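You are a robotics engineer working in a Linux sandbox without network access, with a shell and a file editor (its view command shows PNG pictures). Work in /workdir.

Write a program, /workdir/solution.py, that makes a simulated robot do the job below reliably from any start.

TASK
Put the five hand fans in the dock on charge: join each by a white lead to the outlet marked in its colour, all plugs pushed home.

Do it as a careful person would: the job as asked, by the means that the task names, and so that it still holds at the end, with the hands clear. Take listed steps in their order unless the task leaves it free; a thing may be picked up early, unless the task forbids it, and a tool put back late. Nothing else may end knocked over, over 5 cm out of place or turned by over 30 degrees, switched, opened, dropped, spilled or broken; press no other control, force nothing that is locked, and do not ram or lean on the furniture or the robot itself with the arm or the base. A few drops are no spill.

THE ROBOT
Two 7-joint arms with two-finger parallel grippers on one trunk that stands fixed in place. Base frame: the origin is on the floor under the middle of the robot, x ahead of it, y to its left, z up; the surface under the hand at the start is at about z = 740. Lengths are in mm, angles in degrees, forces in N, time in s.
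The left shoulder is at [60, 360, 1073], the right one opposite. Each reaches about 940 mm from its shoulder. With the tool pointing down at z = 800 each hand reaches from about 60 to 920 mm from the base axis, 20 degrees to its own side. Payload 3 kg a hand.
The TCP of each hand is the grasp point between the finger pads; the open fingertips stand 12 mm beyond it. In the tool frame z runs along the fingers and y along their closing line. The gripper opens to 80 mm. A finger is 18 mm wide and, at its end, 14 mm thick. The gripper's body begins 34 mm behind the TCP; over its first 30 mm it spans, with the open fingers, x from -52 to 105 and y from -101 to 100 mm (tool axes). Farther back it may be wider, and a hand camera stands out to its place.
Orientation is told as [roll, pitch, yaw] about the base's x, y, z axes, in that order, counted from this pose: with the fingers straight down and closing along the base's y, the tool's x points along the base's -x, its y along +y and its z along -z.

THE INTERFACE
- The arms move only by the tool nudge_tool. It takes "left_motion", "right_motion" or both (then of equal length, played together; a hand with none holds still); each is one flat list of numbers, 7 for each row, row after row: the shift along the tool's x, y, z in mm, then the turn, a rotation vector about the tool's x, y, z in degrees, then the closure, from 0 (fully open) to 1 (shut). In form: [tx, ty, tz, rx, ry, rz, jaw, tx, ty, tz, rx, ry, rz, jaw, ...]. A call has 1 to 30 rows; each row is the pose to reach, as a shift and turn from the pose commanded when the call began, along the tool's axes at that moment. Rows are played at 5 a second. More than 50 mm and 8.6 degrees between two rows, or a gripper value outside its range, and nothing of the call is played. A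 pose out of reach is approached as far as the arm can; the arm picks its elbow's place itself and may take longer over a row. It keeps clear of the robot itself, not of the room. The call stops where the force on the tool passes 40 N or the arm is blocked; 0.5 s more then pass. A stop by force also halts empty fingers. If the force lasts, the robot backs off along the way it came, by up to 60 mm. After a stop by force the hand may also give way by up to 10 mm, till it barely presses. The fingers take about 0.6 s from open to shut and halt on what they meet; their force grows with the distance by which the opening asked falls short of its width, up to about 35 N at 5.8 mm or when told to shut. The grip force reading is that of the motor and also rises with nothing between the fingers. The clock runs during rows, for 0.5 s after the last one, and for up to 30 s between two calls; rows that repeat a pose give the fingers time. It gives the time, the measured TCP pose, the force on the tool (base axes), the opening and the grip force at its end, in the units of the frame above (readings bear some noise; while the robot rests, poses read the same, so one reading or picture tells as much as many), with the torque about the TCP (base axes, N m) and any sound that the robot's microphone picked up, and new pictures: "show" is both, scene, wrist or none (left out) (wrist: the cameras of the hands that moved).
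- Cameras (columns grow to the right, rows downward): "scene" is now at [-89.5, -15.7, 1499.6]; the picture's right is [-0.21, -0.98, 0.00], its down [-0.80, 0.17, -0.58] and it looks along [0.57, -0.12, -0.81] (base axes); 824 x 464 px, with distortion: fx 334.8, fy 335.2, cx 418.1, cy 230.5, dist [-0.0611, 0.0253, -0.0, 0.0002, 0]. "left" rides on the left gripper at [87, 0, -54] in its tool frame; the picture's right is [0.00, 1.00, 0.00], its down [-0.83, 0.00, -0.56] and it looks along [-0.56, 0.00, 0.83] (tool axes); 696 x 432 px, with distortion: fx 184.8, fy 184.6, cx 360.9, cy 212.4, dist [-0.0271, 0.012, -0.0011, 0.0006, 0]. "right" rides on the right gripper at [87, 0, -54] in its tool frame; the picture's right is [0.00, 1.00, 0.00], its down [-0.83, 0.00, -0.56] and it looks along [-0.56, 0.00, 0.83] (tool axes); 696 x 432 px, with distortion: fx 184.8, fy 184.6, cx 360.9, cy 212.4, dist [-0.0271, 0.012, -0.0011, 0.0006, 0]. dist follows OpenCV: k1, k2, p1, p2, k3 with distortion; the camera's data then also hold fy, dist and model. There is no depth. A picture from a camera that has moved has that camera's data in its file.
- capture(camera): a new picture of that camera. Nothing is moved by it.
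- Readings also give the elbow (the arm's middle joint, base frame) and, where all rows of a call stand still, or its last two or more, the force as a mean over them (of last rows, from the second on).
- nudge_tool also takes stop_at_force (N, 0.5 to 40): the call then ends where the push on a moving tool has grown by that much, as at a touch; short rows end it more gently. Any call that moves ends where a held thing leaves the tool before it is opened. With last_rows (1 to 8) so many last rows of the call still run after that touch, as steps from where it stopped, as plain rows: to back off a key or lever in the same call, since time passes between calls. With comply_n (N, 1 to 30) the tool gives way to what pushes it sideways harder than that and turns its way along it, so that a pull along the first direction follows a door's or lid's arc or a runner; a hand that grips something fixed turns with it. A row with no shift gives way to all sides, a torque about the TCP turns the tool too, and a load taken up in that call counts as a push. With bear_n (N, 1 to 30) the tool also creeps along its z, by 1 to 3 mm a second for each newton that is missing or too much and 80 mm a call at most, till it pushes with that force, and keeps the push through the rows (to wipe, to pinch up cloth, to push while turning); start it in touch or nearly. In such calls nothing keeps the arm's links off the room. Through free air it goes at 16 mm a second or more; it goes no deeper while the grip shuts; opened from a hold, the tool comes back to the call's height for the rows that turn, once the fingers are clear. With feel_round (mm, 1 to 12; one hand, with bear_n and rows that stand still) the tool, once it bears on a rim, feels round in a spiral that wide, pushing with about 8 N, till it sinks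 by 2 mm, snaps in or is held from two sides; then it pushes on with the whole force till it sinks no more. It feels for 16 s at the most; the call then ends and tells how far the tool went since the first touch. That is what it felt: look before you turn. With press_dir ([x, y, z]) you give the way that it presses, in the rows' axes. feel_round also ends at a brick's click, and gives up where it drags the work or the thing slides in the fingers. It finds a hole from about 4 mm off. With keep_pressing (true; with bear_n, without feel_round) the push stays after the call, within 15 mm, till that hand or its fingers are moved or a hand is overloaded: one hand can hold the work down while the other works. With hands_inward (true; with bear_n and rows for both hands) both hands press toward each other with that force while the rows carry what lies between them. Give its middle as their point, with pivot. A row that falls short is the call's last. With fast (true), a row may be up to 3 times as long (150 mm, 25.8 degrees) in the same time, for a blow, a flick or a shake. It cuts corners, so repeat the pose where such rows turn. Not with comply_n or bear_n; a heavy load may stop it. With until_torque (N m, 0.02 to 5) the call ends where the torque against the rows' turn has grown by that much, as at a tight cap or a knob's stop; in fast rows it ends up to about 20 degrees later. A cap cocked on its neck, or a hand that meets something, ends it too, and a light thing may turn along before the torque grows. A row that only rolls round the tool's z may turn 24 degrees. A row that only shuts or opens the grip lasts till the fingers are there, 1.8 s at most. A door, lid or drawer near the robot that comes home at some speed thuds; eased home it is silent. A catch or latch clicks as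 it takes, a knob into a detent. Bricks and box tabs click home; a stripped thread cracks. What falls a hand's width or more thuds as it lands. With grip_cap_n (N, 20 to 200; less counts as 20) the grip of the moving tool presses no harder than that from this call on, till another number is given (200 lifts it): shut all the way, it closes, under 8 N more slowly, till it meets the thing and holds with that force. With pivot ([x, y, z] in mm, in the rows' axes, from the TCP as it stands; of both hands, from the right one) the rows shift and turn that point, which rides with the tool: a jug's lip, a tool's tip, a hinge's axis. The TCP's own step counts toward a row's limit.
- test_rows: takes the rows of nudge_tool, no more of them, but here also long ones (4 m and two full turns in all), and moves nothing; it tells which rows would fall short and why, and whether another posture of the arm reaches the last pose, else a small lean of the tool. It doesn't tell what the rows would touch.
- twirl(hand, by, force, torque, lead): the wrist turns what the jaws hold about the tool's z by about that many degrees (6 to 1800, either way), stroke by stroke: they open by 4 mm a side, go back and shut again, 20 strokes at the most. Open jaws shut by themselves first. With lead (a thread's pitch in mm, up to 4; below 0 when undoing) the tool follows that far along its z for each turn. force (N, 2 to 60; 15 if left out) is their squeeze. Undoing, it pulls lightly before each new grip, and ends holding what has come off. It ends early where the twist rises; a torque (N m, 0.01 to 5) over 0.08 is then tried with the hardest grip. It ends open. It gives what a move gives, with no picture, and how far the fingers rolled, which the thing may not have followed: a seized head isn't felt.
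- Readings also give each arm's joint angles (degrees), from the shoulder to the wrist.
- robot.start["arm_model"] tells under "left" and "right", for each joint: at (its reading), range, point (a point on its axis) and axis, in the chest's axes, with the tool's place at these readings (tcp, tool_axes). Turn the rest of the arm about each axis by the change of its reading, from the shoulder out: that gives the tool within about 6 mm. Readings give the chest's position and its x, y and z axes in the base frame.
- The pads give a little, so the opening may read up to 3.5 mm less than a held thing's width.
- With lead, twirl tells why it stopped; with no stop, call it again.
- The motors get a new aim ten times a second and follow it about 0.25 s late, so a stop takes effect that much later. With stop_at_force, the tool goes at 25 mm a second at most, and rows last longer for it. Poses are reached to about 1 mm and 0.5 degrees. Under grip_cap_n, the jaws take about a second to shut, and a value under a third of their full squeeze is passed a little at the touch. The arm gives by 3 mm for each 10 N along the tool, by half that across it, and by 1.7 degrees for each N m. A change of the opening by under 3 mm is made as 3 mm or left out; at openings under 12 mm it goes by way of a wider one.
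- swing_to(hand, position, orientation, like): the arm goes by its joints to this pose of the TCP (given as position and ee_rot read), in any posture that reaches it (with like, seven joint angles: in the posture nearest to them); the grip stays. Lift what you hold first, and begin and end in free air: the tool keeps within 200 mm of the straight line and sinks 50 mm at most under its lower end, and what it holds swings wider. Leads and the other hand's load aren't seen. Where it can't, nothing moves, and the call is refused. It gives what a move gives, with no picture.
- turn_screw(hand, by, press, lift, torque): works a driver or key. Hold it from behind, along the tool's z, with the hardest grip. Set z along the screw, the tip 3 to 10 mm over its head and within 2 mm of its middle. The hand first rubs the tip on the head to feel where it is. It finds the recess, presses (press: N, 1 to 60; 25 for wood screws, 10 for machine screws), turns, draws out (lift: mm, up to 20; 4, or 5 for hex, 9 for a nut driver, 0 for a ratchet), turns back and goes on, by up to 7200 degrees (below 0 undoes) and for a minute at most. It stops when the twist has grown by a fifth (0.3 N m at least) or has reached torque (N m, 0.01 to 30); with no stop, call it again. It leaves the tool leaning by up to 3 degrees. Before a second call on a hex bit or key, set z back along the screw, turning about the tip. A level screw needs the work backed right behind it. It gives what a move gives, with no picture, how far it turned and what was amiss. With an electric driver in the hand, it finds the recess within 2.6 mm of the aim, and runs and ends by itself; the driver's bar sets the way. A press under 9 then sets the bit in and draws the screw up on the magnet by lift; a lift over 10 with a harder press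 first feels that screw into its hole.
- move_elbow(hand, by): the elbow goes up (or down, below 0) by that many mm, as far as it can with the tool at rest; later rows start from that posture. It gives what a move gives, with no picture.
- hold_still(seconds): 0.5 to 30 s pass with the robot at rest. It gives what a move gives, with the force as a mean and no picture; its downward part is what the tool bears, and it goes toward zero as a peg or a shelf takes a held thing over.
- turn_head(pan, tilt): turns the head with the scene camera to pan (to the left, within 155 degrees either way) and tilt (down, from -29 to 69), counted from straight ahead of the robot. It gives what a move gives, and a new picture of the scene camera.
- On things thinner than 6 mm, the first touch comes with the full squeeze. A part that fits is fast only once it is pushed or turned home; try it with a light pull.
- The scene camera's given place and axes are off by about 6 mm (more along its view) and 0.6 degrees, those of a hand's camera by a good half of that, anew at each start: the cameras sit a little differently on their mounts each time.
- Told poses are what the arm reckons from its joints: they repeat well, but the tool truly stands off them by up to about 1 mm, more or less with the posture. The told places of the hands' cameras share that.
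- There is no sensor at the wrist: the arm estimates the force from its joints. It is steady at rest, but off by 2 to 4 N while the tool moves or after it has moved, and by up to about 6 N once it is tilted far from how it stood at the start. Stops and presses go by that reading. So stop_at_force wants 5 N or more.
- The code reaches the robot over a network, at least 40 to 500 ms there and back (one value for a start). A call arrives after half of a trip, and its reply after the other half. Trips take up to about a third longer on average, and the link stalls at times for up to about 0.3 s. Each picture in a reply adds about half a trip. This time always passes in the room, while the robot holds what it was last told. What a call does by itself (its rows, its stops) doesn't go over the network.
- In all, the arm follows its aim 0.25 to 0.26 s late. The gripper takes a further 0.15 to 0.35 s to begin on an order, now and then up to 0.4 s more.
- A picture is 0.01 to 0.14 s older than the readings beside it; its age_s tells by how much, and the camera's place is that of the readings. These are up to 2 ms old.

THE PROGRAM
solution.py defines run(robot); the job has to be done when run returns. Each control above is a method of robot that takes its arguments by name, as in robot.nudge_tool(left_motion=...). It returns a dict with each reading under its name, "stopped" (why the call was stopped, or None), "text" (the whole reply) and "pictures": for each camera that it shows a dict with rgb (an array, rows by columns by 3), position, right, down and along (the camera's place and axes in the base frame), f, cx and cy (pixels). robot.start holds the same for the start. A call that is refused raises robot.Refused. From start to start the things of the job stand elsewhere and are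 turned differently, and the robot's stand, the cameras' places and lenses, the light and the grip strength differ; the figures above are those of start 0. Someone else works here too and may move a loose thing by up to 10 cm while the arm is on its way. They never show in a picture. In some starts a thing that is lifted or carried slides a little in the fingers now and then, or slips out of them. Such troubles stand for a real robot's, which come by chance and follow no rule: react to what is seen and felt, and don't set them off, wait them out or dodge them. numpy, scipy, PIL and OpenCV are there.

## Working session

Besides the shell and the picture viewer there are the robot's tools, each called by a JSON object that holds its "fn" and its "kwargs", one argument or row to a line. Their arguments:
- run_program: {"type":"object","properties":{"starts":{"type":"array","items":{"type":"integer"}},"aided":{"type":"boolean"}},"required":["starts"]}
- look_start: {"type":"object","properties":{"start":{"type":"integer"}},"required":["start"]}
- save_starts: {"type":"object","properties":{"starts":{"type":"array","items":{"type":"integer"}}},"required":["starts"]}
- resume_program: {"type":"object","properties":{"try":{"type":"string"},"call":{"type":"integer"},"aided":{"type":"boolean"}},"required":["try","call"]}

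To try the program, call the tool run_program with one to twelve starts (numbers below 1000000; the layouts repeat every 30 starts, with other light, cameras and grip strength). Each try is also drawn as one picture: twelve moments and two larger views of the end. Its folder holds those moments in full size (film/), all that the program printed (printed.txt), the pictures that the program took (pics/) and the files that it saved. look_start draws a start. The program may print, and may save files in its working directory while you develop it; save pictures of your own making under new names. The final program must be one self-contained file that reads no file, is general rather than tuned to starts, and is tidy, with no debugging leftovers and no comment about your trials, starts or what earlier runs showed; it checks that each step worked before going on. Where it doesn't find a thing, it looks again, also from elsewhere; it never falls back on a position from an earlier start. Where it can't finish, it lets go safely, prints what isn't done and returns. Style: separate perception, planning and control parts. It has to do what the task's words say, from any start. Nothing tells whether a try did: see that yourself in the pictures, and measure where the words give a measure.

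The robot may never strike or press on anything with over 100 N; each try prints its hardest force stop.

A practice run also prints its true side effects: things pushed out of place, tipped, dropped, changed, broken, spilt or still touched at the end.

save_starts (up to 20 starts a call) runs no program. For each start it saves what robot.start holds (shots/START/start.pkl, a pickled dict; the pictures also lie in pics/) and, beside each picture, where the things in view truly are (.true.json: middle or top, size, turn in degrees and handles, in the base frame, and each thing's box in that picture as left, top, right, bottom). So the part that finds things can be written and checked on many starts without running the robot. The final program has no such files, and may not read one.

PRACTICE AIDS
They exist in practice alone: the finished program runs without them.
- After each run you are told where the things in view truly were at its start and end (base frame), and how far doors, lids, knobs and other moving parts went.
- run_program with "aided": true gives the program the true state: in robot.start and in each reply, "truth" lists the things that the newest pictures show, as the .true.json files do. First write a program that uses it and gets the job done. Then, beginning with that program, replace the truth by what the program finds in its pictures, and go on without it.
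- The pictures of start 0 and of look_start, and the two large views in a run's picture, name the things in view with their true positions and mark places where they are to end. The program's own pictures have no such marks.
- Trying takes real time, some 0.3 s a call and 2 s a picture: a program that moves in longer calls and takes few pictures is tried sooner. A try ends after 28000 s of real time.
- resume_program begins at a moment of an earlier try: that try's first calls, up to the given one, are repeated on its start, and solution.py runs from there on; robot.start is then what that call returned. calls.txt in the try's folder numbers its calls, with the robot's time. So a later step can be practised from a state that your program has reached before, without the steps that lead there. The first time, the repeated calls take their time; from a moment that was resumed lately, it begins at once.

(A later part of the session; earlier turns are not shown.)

```bash
cd /workdir; ls; cat lib0.py; cat lib1.py; cat solution.py
```

```text
a1.py
a2.py
lib0.py
lib1.py
mont.py
pics
runs
shots
solution.py
start0
tile.py
v
## mid-air two-handed grasp TRIED AND DROPPED (block pushes cord, plug swings, low contrast)
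## PLAN (single arm per plug, lead by lead, small plug first)
 calibrate wrist cams on hub labels/rims (multi view); survey from above; pair plugs by orientation-lifted Dijkstra + memory;
 tilted grasp a=45 if collision-free else RELAY (vertical grasp, lay in clear spot, regrasp); topple on-edge plugs with finger sweep; pivot on hub wall for 3 middle fans (a>=57);
 measure in hand; insert (direct, then feel_round, wiggle), 'snap' = ok, push on to ~20 N; watch 'pop'. Middle lead first (hand body hits hub plugs). lib1.py = two-arm motion helper (Two, ori)
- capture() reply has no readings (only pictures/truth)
import numpy as np, cv2, pickle, time
from scipy.spatial.transform import Rotation as Rot
R0=np.diag([-1.,1,-1])
def rot_from(rpy): return Rot.from_euler('xyz',rpy,degrees=True).as_matrix()@R0
def rpy_from(R): return Rot.from_matrix(R@R0.T).as_euler('xyz',degrees=True)
def rv(v): return Rot.from_rotvec(np.array(v,float),degrees=True).as_matrix()
def unit(v): v=np.array(v,float); return v/np.linalg.norm(v)
class Bot:
    def __init__(s,robot):
        s.r=robot; s.st=robot.start; s.jaw={h:1-robot.start[h+'_grip_width']/80 for h in('left','right')}; s.log=[]
        s.jaw={h:min(1,max(0,v)) for h,v in s.jaw.items()}
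    def pose(s,h): return np.array(s.st[h+'_position'],float),rot_from(s.st[h+'_ee_rot'])
    def rows(s,h,p,R,jaw,step=40,ang=8):
        p0,Rc=s.pose(h); d=Rc.T@(np.array(p,float)-p0); w=Rot.from_matrix(Rc.T@R).as_rotvec(degrees=True)
        n=max(1,int(np.ceil(max(np.linalg.norm(d)/step,np.linalg.norm(w)/ang))))
        return d,w,n
    def move(s,h,p,R=None,jaw=None,step=40,ang=8,hold=1,**kw):
        if R is None: R=s.pose(h)[1]
        if jaw is not None: s.jaw[h]=jaw
        while True:
            d,w,n=s.rows(h,p,R,jaw,step,ang)
            m=min(n,30-hold); rows=[]
            for i in list(range(1,m+1))+[m]*hold: rows+=list(d*i/n)+list(w*i/n)+[s.jaw[h]]
            s.st=s.r.nudge_tool(**{h+'_motion':[float(x) for x in rows]},**kw)
            if s.st['stopped']: print('STOP',s.st['stopped'])
            if m==n or s.st['stopped']: return s.st
    def cap(s,cam,tag=''):
        r=s.r.capture(camera=cam); s.log.append((tag,cam,r,s.st)); return r['pictures'][cam]
    def save(s,name='log.pkl'): pickle.dump(s.log,open(name,'wb'))
def look(cam,tgt,right):
    """tool pose that puts the wrist camera at cam, looking at tgt"""
    a=unit(np.array(tgt,float)-cam); r=unit(np.array(right,float)-a*np.dot(a,right)); d=np.cross(a,r)
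    C=np.array([[0,1,0],[-.8266,0,-.5628],[-.5628,0,.8266]]).T
    R=np.array([r,d,a]).T@C.T
    u,_,vt=np.linalg.svd(R);R=u@vt
    return np.array(cam,float)-R@np.array([87,0,-54.]),R
def proj(c,P):
    P=np.asarray(P,float); d=P-c['position']; z=d@c['along']; x=d@c['right']/z; y=d@c['down']/z
    k1,k2,p1,p2,k3=c['dist']; r2=x*x+y*y; k=1+r2*(k1+r2*(k2+r2*k3))
    return np.stack([c['cx']+c['f']*(x*k+2*p1*x*y+p2*(r2+2*x*x)),c['cy']+c['fy']*(y*k+p1*(r2+2*y*y)+2*p2*x*y)],-1)
def ortho(c,o,ux,uy,w,h,res):
    X,Y=np.meshgrid(np.arange(w/res)*res,np.arange(h/res)*res)
    P=np.array(o,float)+X[...,None]*np.array(ux,float)+Y[...,None]*np.array(uy,float)
    m=proj(c,P).astype(np.float32); im=cv2.remap(c['rgb'],m[...,0],m[...,1],cv2.INTER_CUBIC)
    im[((P-c['position'])@c['along'])<=0]=0
    return im
def grid(im,res,x0,y0,sx,sy,step=10):
    im=np.ascontiguousarray(im[...,::-1]); o=im.copy()
    for i in range(0,int(im.shape[1]*res)+1,step):
        cv2.line(o,(int(round(i/res)),0),(int(round(i/res)),im.shape[0]),(0,255,255),1)
    for i in range(0,int(im.shape[0]*res)+1,step):
        cv2.line(o,(0,int(round(i/res))),(im.shape[1],int(round(i/res))),(0,255,255),1)
    im=cv2.addWeighted(im,.75,o,.25,0)
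    for i in range(0,int(im.shape[1]*res)+1,step): cv2.putText(im,str(int(x0+sx*i)),(int(i/res)+2,10),0,.35,(0,0,255),1)
    for i in range(0,int(im.shape[0]*res)+1,step): cv2.putText(im,str(int(y0+sy*i)),(0,int(i/res)-2),0,.35,(0,0,255),1)
    return im
def tool_for(t,n,a):
    a=np.radians(a); t=unit(t); n=unit(n); z=-np.cos(a)*n+np.sin(a)*t; x=np.sin(a)*n+np.cos(a)*t
    return np.array([x,np.cross(z,x),z]).T
def brief(r,h):
    return f"t={r['t']} p={r[h+'_position']} rot={r[h+'_ee_rot']} F={r[h+'_contact_force']} M={r[h+'_moment']} w={r[h+'_grip_width']} ff={r[h+'_finger_force']} "+' | '.join(l for l in r['text'].split('\n') if not l.startswith(('left','right','chest','head','t:','stops so','pictures')))
def near(truth,name,p):
    c=[x for x in truth if x['name']==name]; return min(c,key=lambda x:np.linalg.norm(np.array(x['centre'])-p))
class Arm:
    """tracks the commanded pose"""
    def __init__(s,b,h,jaw=None):
        s.b=b; s.h=h; s.sync(); s.jaw=b.jaw[h] if jaw is None else jaw
    def sync(s): s.p,s.R=s.b.pose(s.h)
    def go(s,p=None,R=None,jaw=None,step=40,ang=8,hold=1,**kw):
        p=s.p if p is None else np.array(p,float); R=s.R if R is None else R
        if jaw is not None: s.jaw=jaw
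        while True:
            d=s.R.T@(p-s.p); w=Rot.from_matrix(s.R.T@R).as_rotvec(degrees=True)
            n=max(1,int(np.ceil(max(np.linalg.norm(d)/step,np.linalg.norm(w)/ang)))); m=min(n,30-hold); rows=[]
            for i in list(range(1,m+1))+[m]*hold: rows+=list(d*i/n)+list(w*i/n)+[s.jaw]
            r=s.b.st=s.b.r.nudge_tool(**{s.h+'_motion':[float(x) for x in rows]},**kw)
            if r['stopped'] or 'bear_n' in kw: s.sync(); return r
            s.p=s.p+s.R@d*m/n; s.R=s.R@rv(w*m/n)
            if m==n: return r
    def dir(s,v): return [float(x) for x in s.R.T@np.array(v,float)]
exec(open('/workdir/lib0.py').read())
from scipy.spatial.transform import Slerp
UP=np.array([0,0,1.]); SIDE={'left':1,'right':-1}; OTHER={'left':'right','right':'left'}
def ori(yaw=0,tilt=0,roll=0):
    return rv([0,0,yaw])@rv([roll,0,0])@rv([0,-tilt,0])@R0
class Two:
    def __init__(s,robot):
        s.r=robot; s.st=robot.start; s.cmd={h:s.pose(h) for h in SIDE}; s.jaw={h:min(1,max(0,1-s.st[h+'_grip_width']/80)) for h in SIDE}; s.log=[]
    def pose(s,h): return np.array(s.st[h+'_position'],float),rot_from(s.st[h+'_ee_rot'])
    def go(s,*ways,step=40,hold=1,**kw):
        hands=sorted({h for w in ways for h in w}); cur=dict(s.cmd); seq=[]
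        for w in ways:
            nxt={h:w.get(h,cur[h]) for h in hands}
            rot={h:Rot.from_matrix(cur[h][1].T@nxt[h][1]).as_rotvec(degrees=True) for h in hands}
            n=max(1,int(np.ceil(max(max(np.linalg.norm(nxt[h][0]-cur[h][0])/step,np.linalg.norm(rot[h])/8) for h in hands))))
            for i in range(1,n+1): seq.append({h:(cur[h][0]+(nxt[h][0]-cur[h][0])*i/n,cur[h][1]@rv(rot[h]*i/n)) for h in hands})
            cur=nxt
        seq+=[seq[-1]]*hold
        for k in range(0,len(seq),21):
            part=seq[k:k+21]; a={}
            for h in hands:
                p,R=s.cmd[h]; a[h+'_motion']=[float(x) for q in part for x in list(R.T@(q[h][0]-p))+list(Rot.from_matrix(R.T@q[h][1]).as_rotvec(degrees=True))+[s.jaw[h]]]
            r=s.st=s.r.nudge_tool(**a,**kw)
            ex=[l for l in r['text'].split('\n') if not l.startswith(('left_','right_','chest','head','t:','stops so','pictures','left joints','right joints'))]
            if ex: print('   !',r['t'],' | '.join(ex)[:200])
            for h in hands:
                s.cmd[h]=part[-1][h]; e=np.linalg.norm(s.pose(h)[0]-s.cmd[h][0])
                if r['stopped'] or 'bear_n' in kw: s.cmd[h]=s.pose(h)
                elif e>4: print('   short',h,e.round(1),s.cmd[h][0].round()); s.cmd[h]=s.pose(h)
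            if r['stopped']: break
        return r
    def grip(s,h,width,hold=3):
        s.jaw[h]=1-width/80; return s.go({h:s.cmd[h]},hold=hold)[h+'_grip_width']
    def cap(s,cam,tag=''):
        r=s.r.capture(camera=cam); s.log.append((tag,cam,r,s.st)); return r
    def save(s,name='log.pkl'): pickle.dump(s.log,open(name,'wb'))
exec(open('/workdir/lib1.py').read())
def run(robot):
    T=Two(robot); V=lambda *a:np.array(a,float); tr0=robot.start['truth']
    f=[x for x in tr0 if 'fan' in x['name']][0]; k={'yellow':220,'blue':110,'green':0,'purple':-110,'orange':-220}[f['name'].split()[0]]
    C=V(f['centre'][0]-127,f['centre'][1]-k,774); park={h:(V(450,420*s,1050),ori()) for h,s in SIDE.items()}
    T.go(park); T.cap('scene','scene')
    def view(h,yaw,tilt,cam,tag):
        R=ori(yaw,tilt); T.go({h:(cam-R@V(87,0,-54),R)},hold=2); return T.cap(h,tag)
    seen=[]
    for h,s in SIDE.items():
        seen+=view(h,0,-34,C+V(-70,200*s,230),'survey')['truth']
        for yaw,tilt,off in [(0,-34,V(0,0,175)),(0,10,V(-10,60*s,170)),(0,45,V(-110,0,125)),(-60*s,0,V(-50,85*s,160)),(-120*s,-20,V(20,40*s,175))]:
            view(h,yaw,tilt,C+off,'cal')
        T.go({h:park[h]})
    r=T.cap('scene','scene2'); P0=[x for x in tr0 if 'plug' in x['name']]; P1=[x for x in r['truth'] if 'plug' in x['name']]
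    print('moved',[(a['centre'],b['centre']) for a,b in zip(P0,P1) if np.linalg.norm(V(*a['centre'])-b['centre'])>3])
    for h,P in (('left',P1[3]),('right',P1[8])):
        if abs(P['centre'][2]-744)>2: continue
        y=np.radians(P['yaw']); t=V(-np.sin(y),np.cos(y),0); c=V(*P['centre']); R=tool_for(t,UP,45); g=c-3*t; g[2]=756
        T.jaw[h]=1-(P['size'][0]+12)/80
        for yaw,tilt,off in [(0,-34,V(0,60*SIDE[h],170)),(0,0,V(-100,-30*SIDE[h],150))]: view(h,yaw,tilt,c+off,'close')
        T.go({h:(g+[0,0,100],R)}); T.go({h:(g+[0,0,45],R)}); r=T.cap(h,'pre'); Q=near(r['truth'],P['name'],c)
        if np.linalg.norm(c-Q['centre'])>3: print('moved late',c,Q['centre']); T.go({h:park[h]}); continue
        T.go({h:(g,R)},step=8,stop_at_force=10); w=T.grip(h,0); out=[]
        def note():
            r=T.cap(h,'hand'); x=near(r['truth'],P['name'],T.pose(h)[0]); p,R=T.pose(h); out.append(f"{(R.T@(x['centre']-p)).round()[[0,2]]} {x['tilt']} w{T.st[h+'_grip_width']}")
        note(); T.go({h:(g+[0,0,80],R)}); note()
        for i in range(3):
            T.go({h:(V(C[0],g[1]-60*SIDE[h],930),ori(0,45))},{h:(V(C[0]+80,g[1],900),ori(0,45))}); note()
            T.go({h:(g+[0,0,120],R)}); note()
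        print(h,'; '.join(out))
        T.go({h:(g+[0,0,1],R)},step=15); T.grip(h,P['size'][0]+12); T.go({h:(g+[0,0,100],R)},{h:park[h]})
    T.save()
```

View /workdir/start0/pics/000_scene.png

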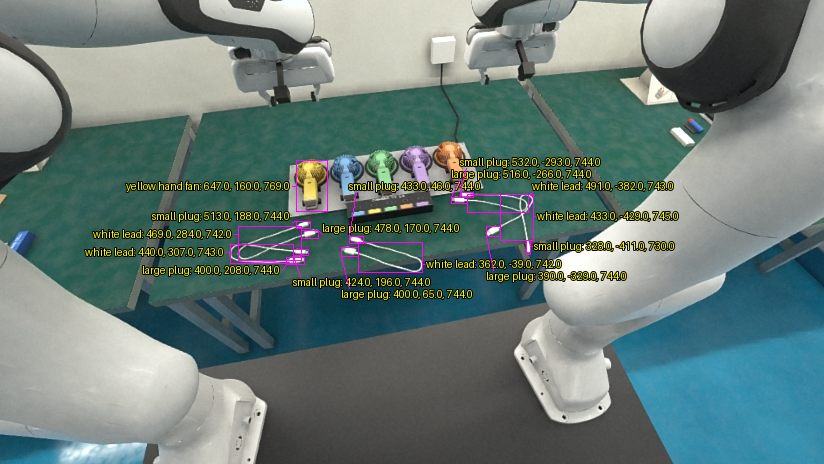

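```bash
cd /workdir; cat tile.py; cat > d1.py <<'E'
import pickle,sys,cv2,numpy as np
L=pickle.load(open(f'runs/016_start{sys.argv[1]}/log.pkl','rb'))
for i,(tag,cam,r,st) in enumerate(L):
    p=r['pictures'][cam]; print(i,tag,cam,np.round(p['position']),p['rgb'].shape)
    cv2.imwrite(f'v/s{sys.argv[1]}_{i:02d}.png',p['rgb'][...,::-1])
E
python3 d1.py 2; python3 tile.py v/m.png 2 1 - v/s2_01.png v/s2_02.png v/s2_03.png v/s2_04.png v/s2_05.png v/s2_06.png
```

```text
import cv2,numpy as np,sys
# tile.py out cols scale crop(x0,y0,x1,y1|-) files...
out,cols,sc,crop=sys.argv[1],int(sys.argv[2]),float(sys.argv[3]),sys.argv[4]
ims=[]
for f in sys.argv[5:]:
    im=cv2.imread(f)
    if crop!='-':
        x0,y0,x1,y1=map(int,crop.split(',')); im=im[y0:y1,x0:x1]
    im=cv2.resize(im,None,fx=sc,fy=sc,interpolation=cv2.INTER_CUBIC if sc>1 else cv2.INTER_AREA)
    cv2.putText(im,f.split('/')[-1][:-4],(3,14),0,.5,(0,0,255),1); ims.append(im)
H=max(i.shape[0] for i in ims);W=max(i.shape[1] for i in ims)
ims=[cv2.copyMakeBorder(i,0,H-i.shape[0],0,W-i.shape[1],0) for i in ims]
while len(ims)%cols: ims.append(ims[0]*0)
cv2.imwrite(out,np.vstack([np.hstack(ims[i:i+cols]) for i in range(0,len(ims),cols)]))
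0 scene scene [ -86.   11. 1503.] (464, 824, 3)
1 survey left [ 499.  240. 1004.] (432, 696, 3)
2 cal left [569.  40. 948.] (432, 696, 3)
3 cal left [560. 100. 944.] (432, 696, 3)
4 cal left [460.  40. 899.] (432, 696, 3)
5 cal left [520. 125. 934.] (432, 696, 3)
6 cal left [589.  80. 949.] (432, 696, 3)
7 survey right [ 501. -160. 1002.] (432, 696, 3)
8 cal right [570.  40. 948.] (432, 696, 3)
9 cal right [561. -20. 943.] (432, 696, 3)
10 cal right [461.  40. 898.] (432, 696, 3)
11 cal right [520. -45. 932.] (432, 696, 3)
12 cal right [590.  -0. 948.] (432, 696, 3)
13 scene2 scene [ -86.   11. 1503.] (464, 824, 3)
14 close left [482. 322. 913.] (432, 696, 3)
15 close left [382. 231. 893.] (432, 696, 3)
16 pre left [488. 242. 900.] (432, 696, 3)
17 hand left [488. 242. 856.] (432, 696, 3)
18 hand left [488. 242. 935.] (432, 696, 3)
19 hand left [550. 264. 876.] (432, 696, 3)
20 hand left [487. 242. 976.] (432, 696, 3)
21 hand left [550. 265. 877.] (432, 696, 3)
22 hand left [488. 242. 976.] (432, 696, 3)
23 hand left [550. 264. 877.] (432, 696, 3)
24 hand left [488. 241. 976.] (432, 696, 3)
25 close right [ 458. -218.  912.] (432, 696, 3)
26 close right [ 359. -129.  893.] (432, 696, 3)
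27 pre right [ 463. -138.  900.] (432, 696, 3)
28 hand right [ 463. -138.  855.] (432, 696, 3)
29 hand right [ 463. -139.  935.] (432, 696, 3)
30 hand right [ 551. -161.  877.] (432, 696, 3)
31 hand right [ 462. -139.  975.] (432, 696, 3)
32 hand right [ 551. -160.  877.] (432, 696, 3)
33 hand right [ 463. -138.  976.] (432, 696, 3)
34 hand right [ 551. -160.  877.] (432, 696, 3)
35 hand right [ 463. -138.  975.] (432, 696, 3)
```

View /workdir/v/m.png

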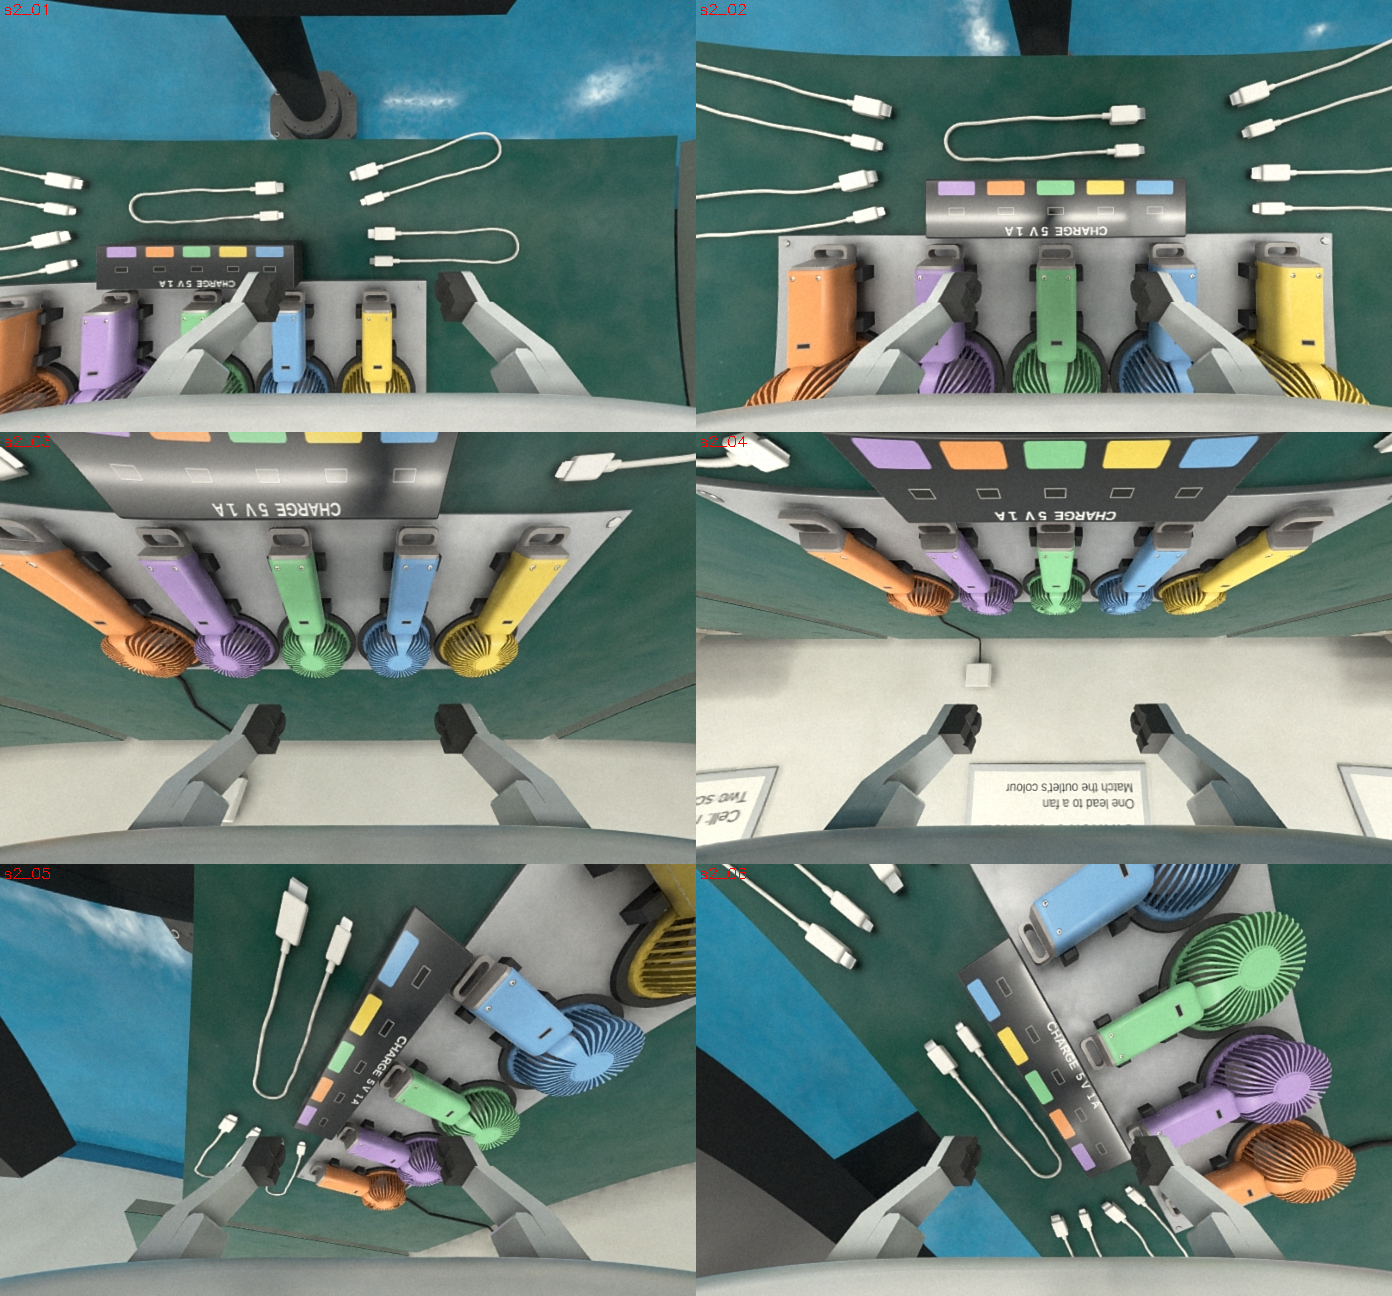

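```bash
cd /workdir; python3 tile.py v/m.png 3 1.5 180,90,540,400 v/s2_14.png v/s2_16.png v/s2_17.png v/s2_18.png v/s2_19.png v/s2_27.png v/s2_28.png v/s2_29.png v/s2_30.png
```

```text
(no output)
```

View /workdir/v/m.png

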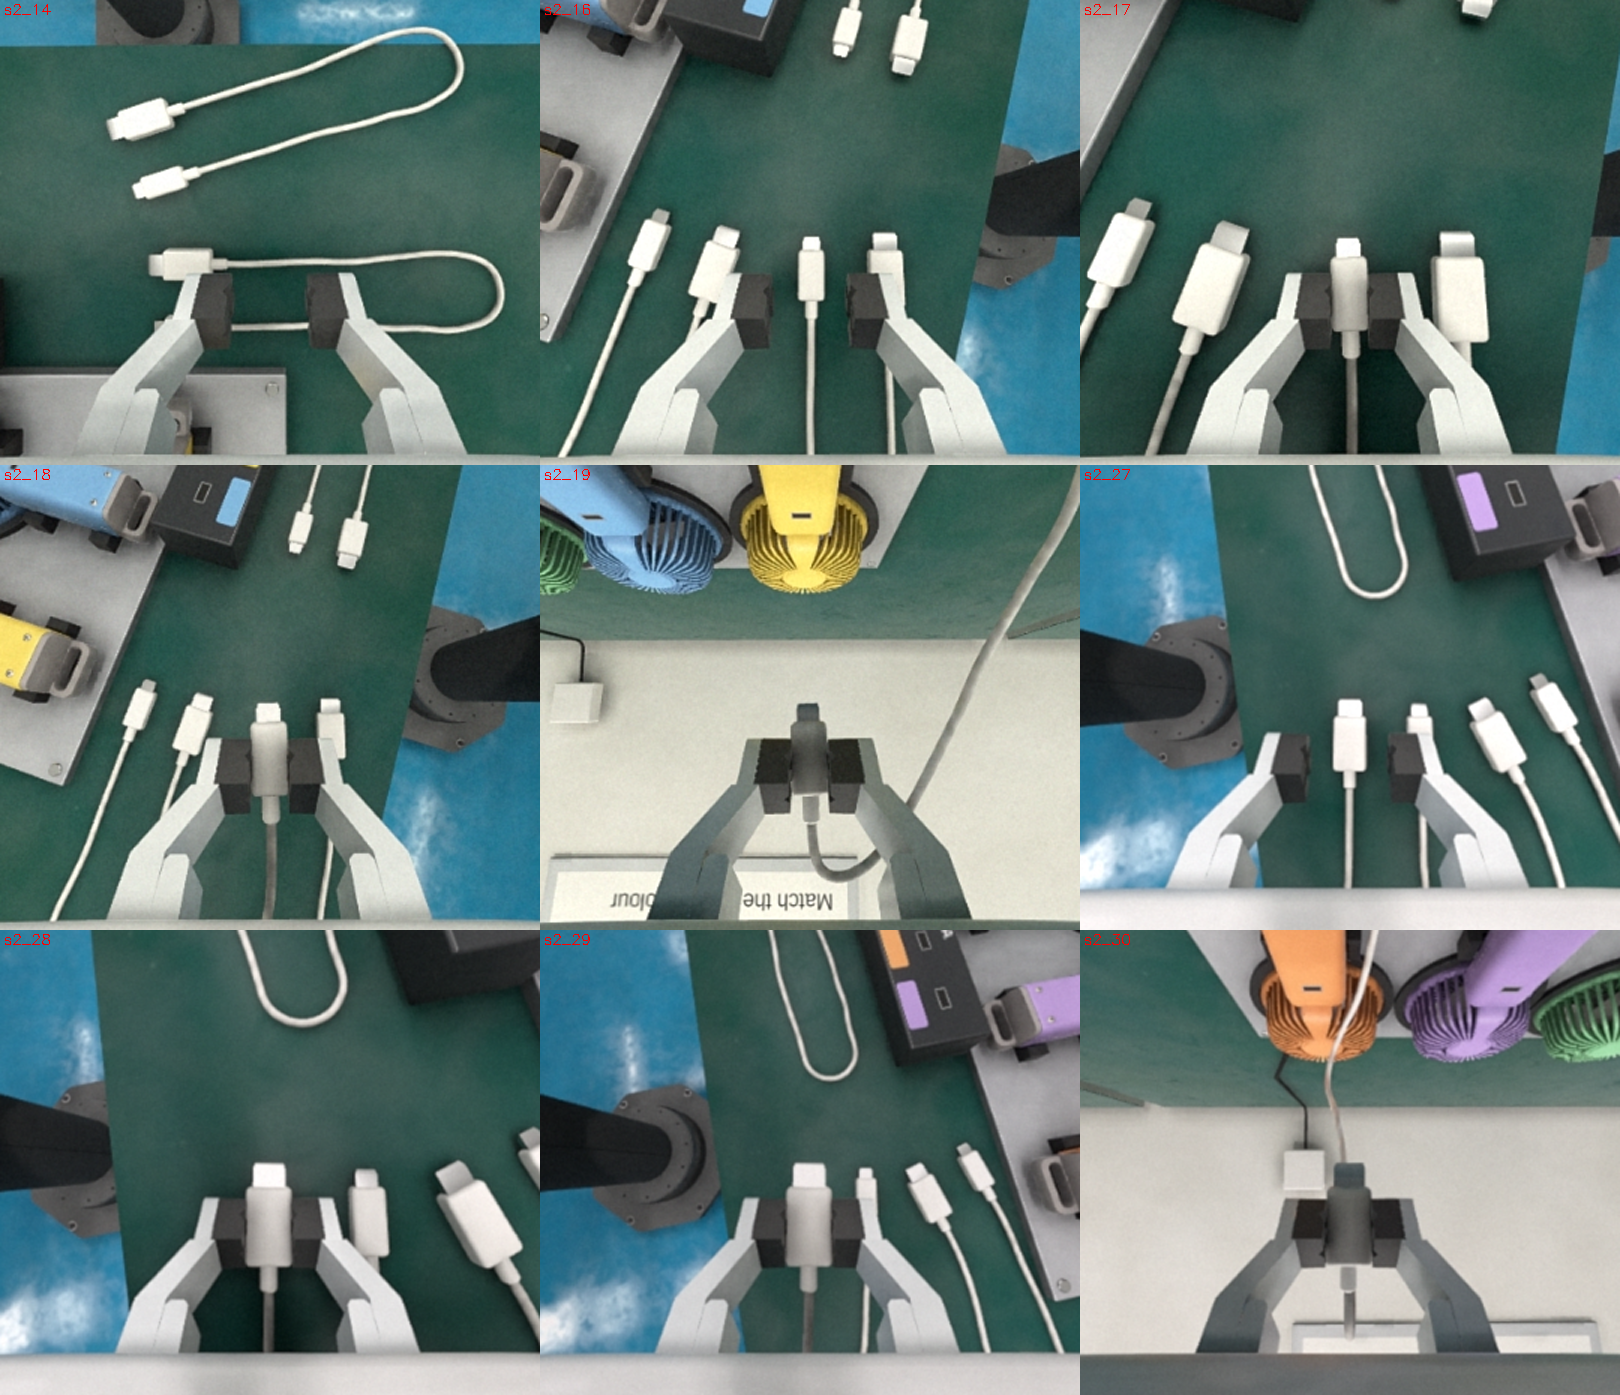

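```bash
cd /workdir
mkdir -p src; python3 - <<'E'
import pickle,json
s=pickle.load(open('shots/0/start.pkl','rb'))
print(s.keys()); print(s['arm_model']['left']); print({k:v for k,v in s['pictures']['left'].items() if k!='rgb'})
L=pickle.load(open('runs/016_start2/log.pkl','rb'))
for x in L[13][2]['truth']: print(x)
E
```

```text
dict_keys(['stopped', 'text', 't', 'left_position', 'left_ee_rot', 'left_contact_force', 'left_moment', 'left_grip_width', 'left_finger_force', 'left_joint angles', 'left_elbow', 'right_position', 'right_ee_rot', 'right_contact_force', 'right_moment', 'right_grip_width', 'right_finger_force', 'right_joint angles', 'right_elbow', 'chest position', 'chest axes', 'head pan, tilt', 'pictures', 'arm_model'])
{'at': [17.93, 10.43, 5.08, 106.11, -1.03, 63.53, 23.4], 'range': [[-164.0, 164.0], [-99.0, 99.0], [-164.0, 164.0], [6.0, 174.0], [-164.0, 164.0], [-33.0, 179.0], [-209.0, 119.0]], 'point': [[60.0, 360.0, 0.0], [60.0, 360.0, 0.0], [114.5, 342.4, 310.8], [189.1, 310.6, 295.9], [538.9, 160.9, 198.4], [538.9, 160.9, 198.4], [619.6, 126.0, 91.3]], 'axis': [[0.0, 0.0, -1.0], [0.3078, 0.9515, 0.0], [-0.1723, 0.0557, -0.9835], [0.3894, 0.9209, -0.016], [-0.8215, 0.3551, 0.4462], [0.3968, 0.9179, 0.0], [0.0004, -0.0002, 1.0]], 'slides': [False, False, False, False, False, False, False], 'tcp': [619.6, 126.1, -8.7], 'tool_axes': [[-1.0, -0.0003, 0.0004], [-0.0003, 1.0, 0.0002], [-0.0004, 0.0002, -1.0]]}
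{'position': array([ 532.5,  126.5, 1117.9]), 'right': array([ 1.4e-03,  1.0e+00, -8.0e-04]), 'down': array([ 8.266e-01, -7.000e-04,  5.628e-01]), 'along': array([ 0.5628, -0.0014, -0.8266]), 'f': 184.8, 'cx': 360.9, 'cy': 212.4, 'fy': 184.6, 'dist': array([-0.0271,  0.012 , -0.0011,  0.0006,  0.    ]), 'model': 'radial', 'age_s': 0.08}
{'name': 'white lead', 'centre': [550.0, 382.0, 742.0], 'corners': [[569.0, 292.0, 744.0], [566.0, 454.0, 742.0], [533.0, 452.0, 742.0], [531.0, 295.0, 744.0]], 'top_z': 745.0}
{'name': 'large plug', 'centre': [531.0, 273.0, 744.0], 'size': [17.0, 9.0, 46.0], 'yaw': -180.0, 'tilt': 90, 'foot_top_z': [740.0, 749.0]}
{'name': 'small plug', 'centre': [569.0, 273.0, 744.0], 'size': [13.0, 8.0, 40.0], 'yaw': -180.0, 'tilt': 90, 'foot_top_z': [740.0, 747.0]}
{'name': 'white lead', 'centre': [431.0, 359.0, 742.0], 'corners': [[477.0, 279.0, 744.0], [425.0, 432.0, 742.0], [395.0, 421.0, 742.0], [439.0, 270.0, 744.0]], 'top_z': 745.0}
{'name': 'large plug', 'centre': [446.0, 249.0, 744.0], 'size': [17.0, 9.0, 46.0], 'yaw': -162.0, 'tilt': 90, 'foot_top_z': [740.0, 749.0]}
{'name': 'small plug', 'centre': [482.0, 261.0, 744.0], 'size': [13.0, 8.0, 40.0], 'yaw': -162.0, 'tilt': 90, 'foot_top_z': [740.0, 747.0]}
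{'name': 'white lead', 'centre': [492.0, 4.0, 742.0], 'corners': [[507.0, -73.0, 742.0], [507.0, 95.0, 744.0], [469.0, 90.0, 744.0], [482.0, -75.0, 742.0]], 'top_z': 745.0}
{'name': 'large plug', 'centre': [468.0, 112.0, 744.0], 'size': [17.0, 9.0, 46.0], 'yaw': 3.0, 'tilt': 90, 'foot_top_z': [740.0, 749.0]}
{'name': 'small plug', 'centre': [506.0, 114.0, 744.0], 'size': [13.0, 8.0, 40.0], 'yaw': 3.0, 'tilt': 90, 'foot_top_z': [740.0, 747.0]}
{'name': 'white lead', 'centre': [571.0, -277.0, 742.0], 'corners': [[592.0, -352.0, 742.0], [578.0, -183.0, 744.0], [542.0, -195.0, 744.0], [564.0, -355.0, 742.0]], 'top_z': 745.0}
{'name': 'large plug', 'centre': [537.0, -174.0, 744.0], 'size': [17.0, 9.0, 46.0], 'yaw': 14.0, 'tilt': 90, 'foot_top_z': [740.0, 749.0]}
{'name': 'small plug', 'centre': [574.0, -165.0, 744.0], 'size': [13.0, 8.0, 40.0], 'yaw': 14.0, 'tilt': 90, 'foot_top_z': [740.0, 747.0]}
{'name': 'white lead', 'centre': [454.0, -269.0, 742.0], 'corners': [[492.0, -185.0, 744.0], [454.0, -180.0, 744.0], [425.0, -343.0, 742.0], [449.0, -348.0, 742.0]], 'top_z': 745.0}
{'name': 'large plug', 'centre': [458.0, -158.0, 744.0], 'size': [17.0, 9.0, 46.0], 'yaw': -12.0, 'tilt': 90, 'foot_top_z': [740.0, 749.0]}
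{'name': 'small plug', 'centre': [496.0, -166.0, 744.0], 'size': [13.0, 8.0, 40.0], 'yaw': -12.0, 'tilt': 90, 'foot_top_z': [740.0, 747.0]}
{'name': 'yellow hand fan', 'centre': [697.0, 260.0, 769.0], 'size': [92.0, 189.0, 42.0], 'yaw': -90.0, 'tilt': 0, 'foot_top_z': [748.0, 790.0], 'handles': [[660.0, 260.0, 767.0]]}
```

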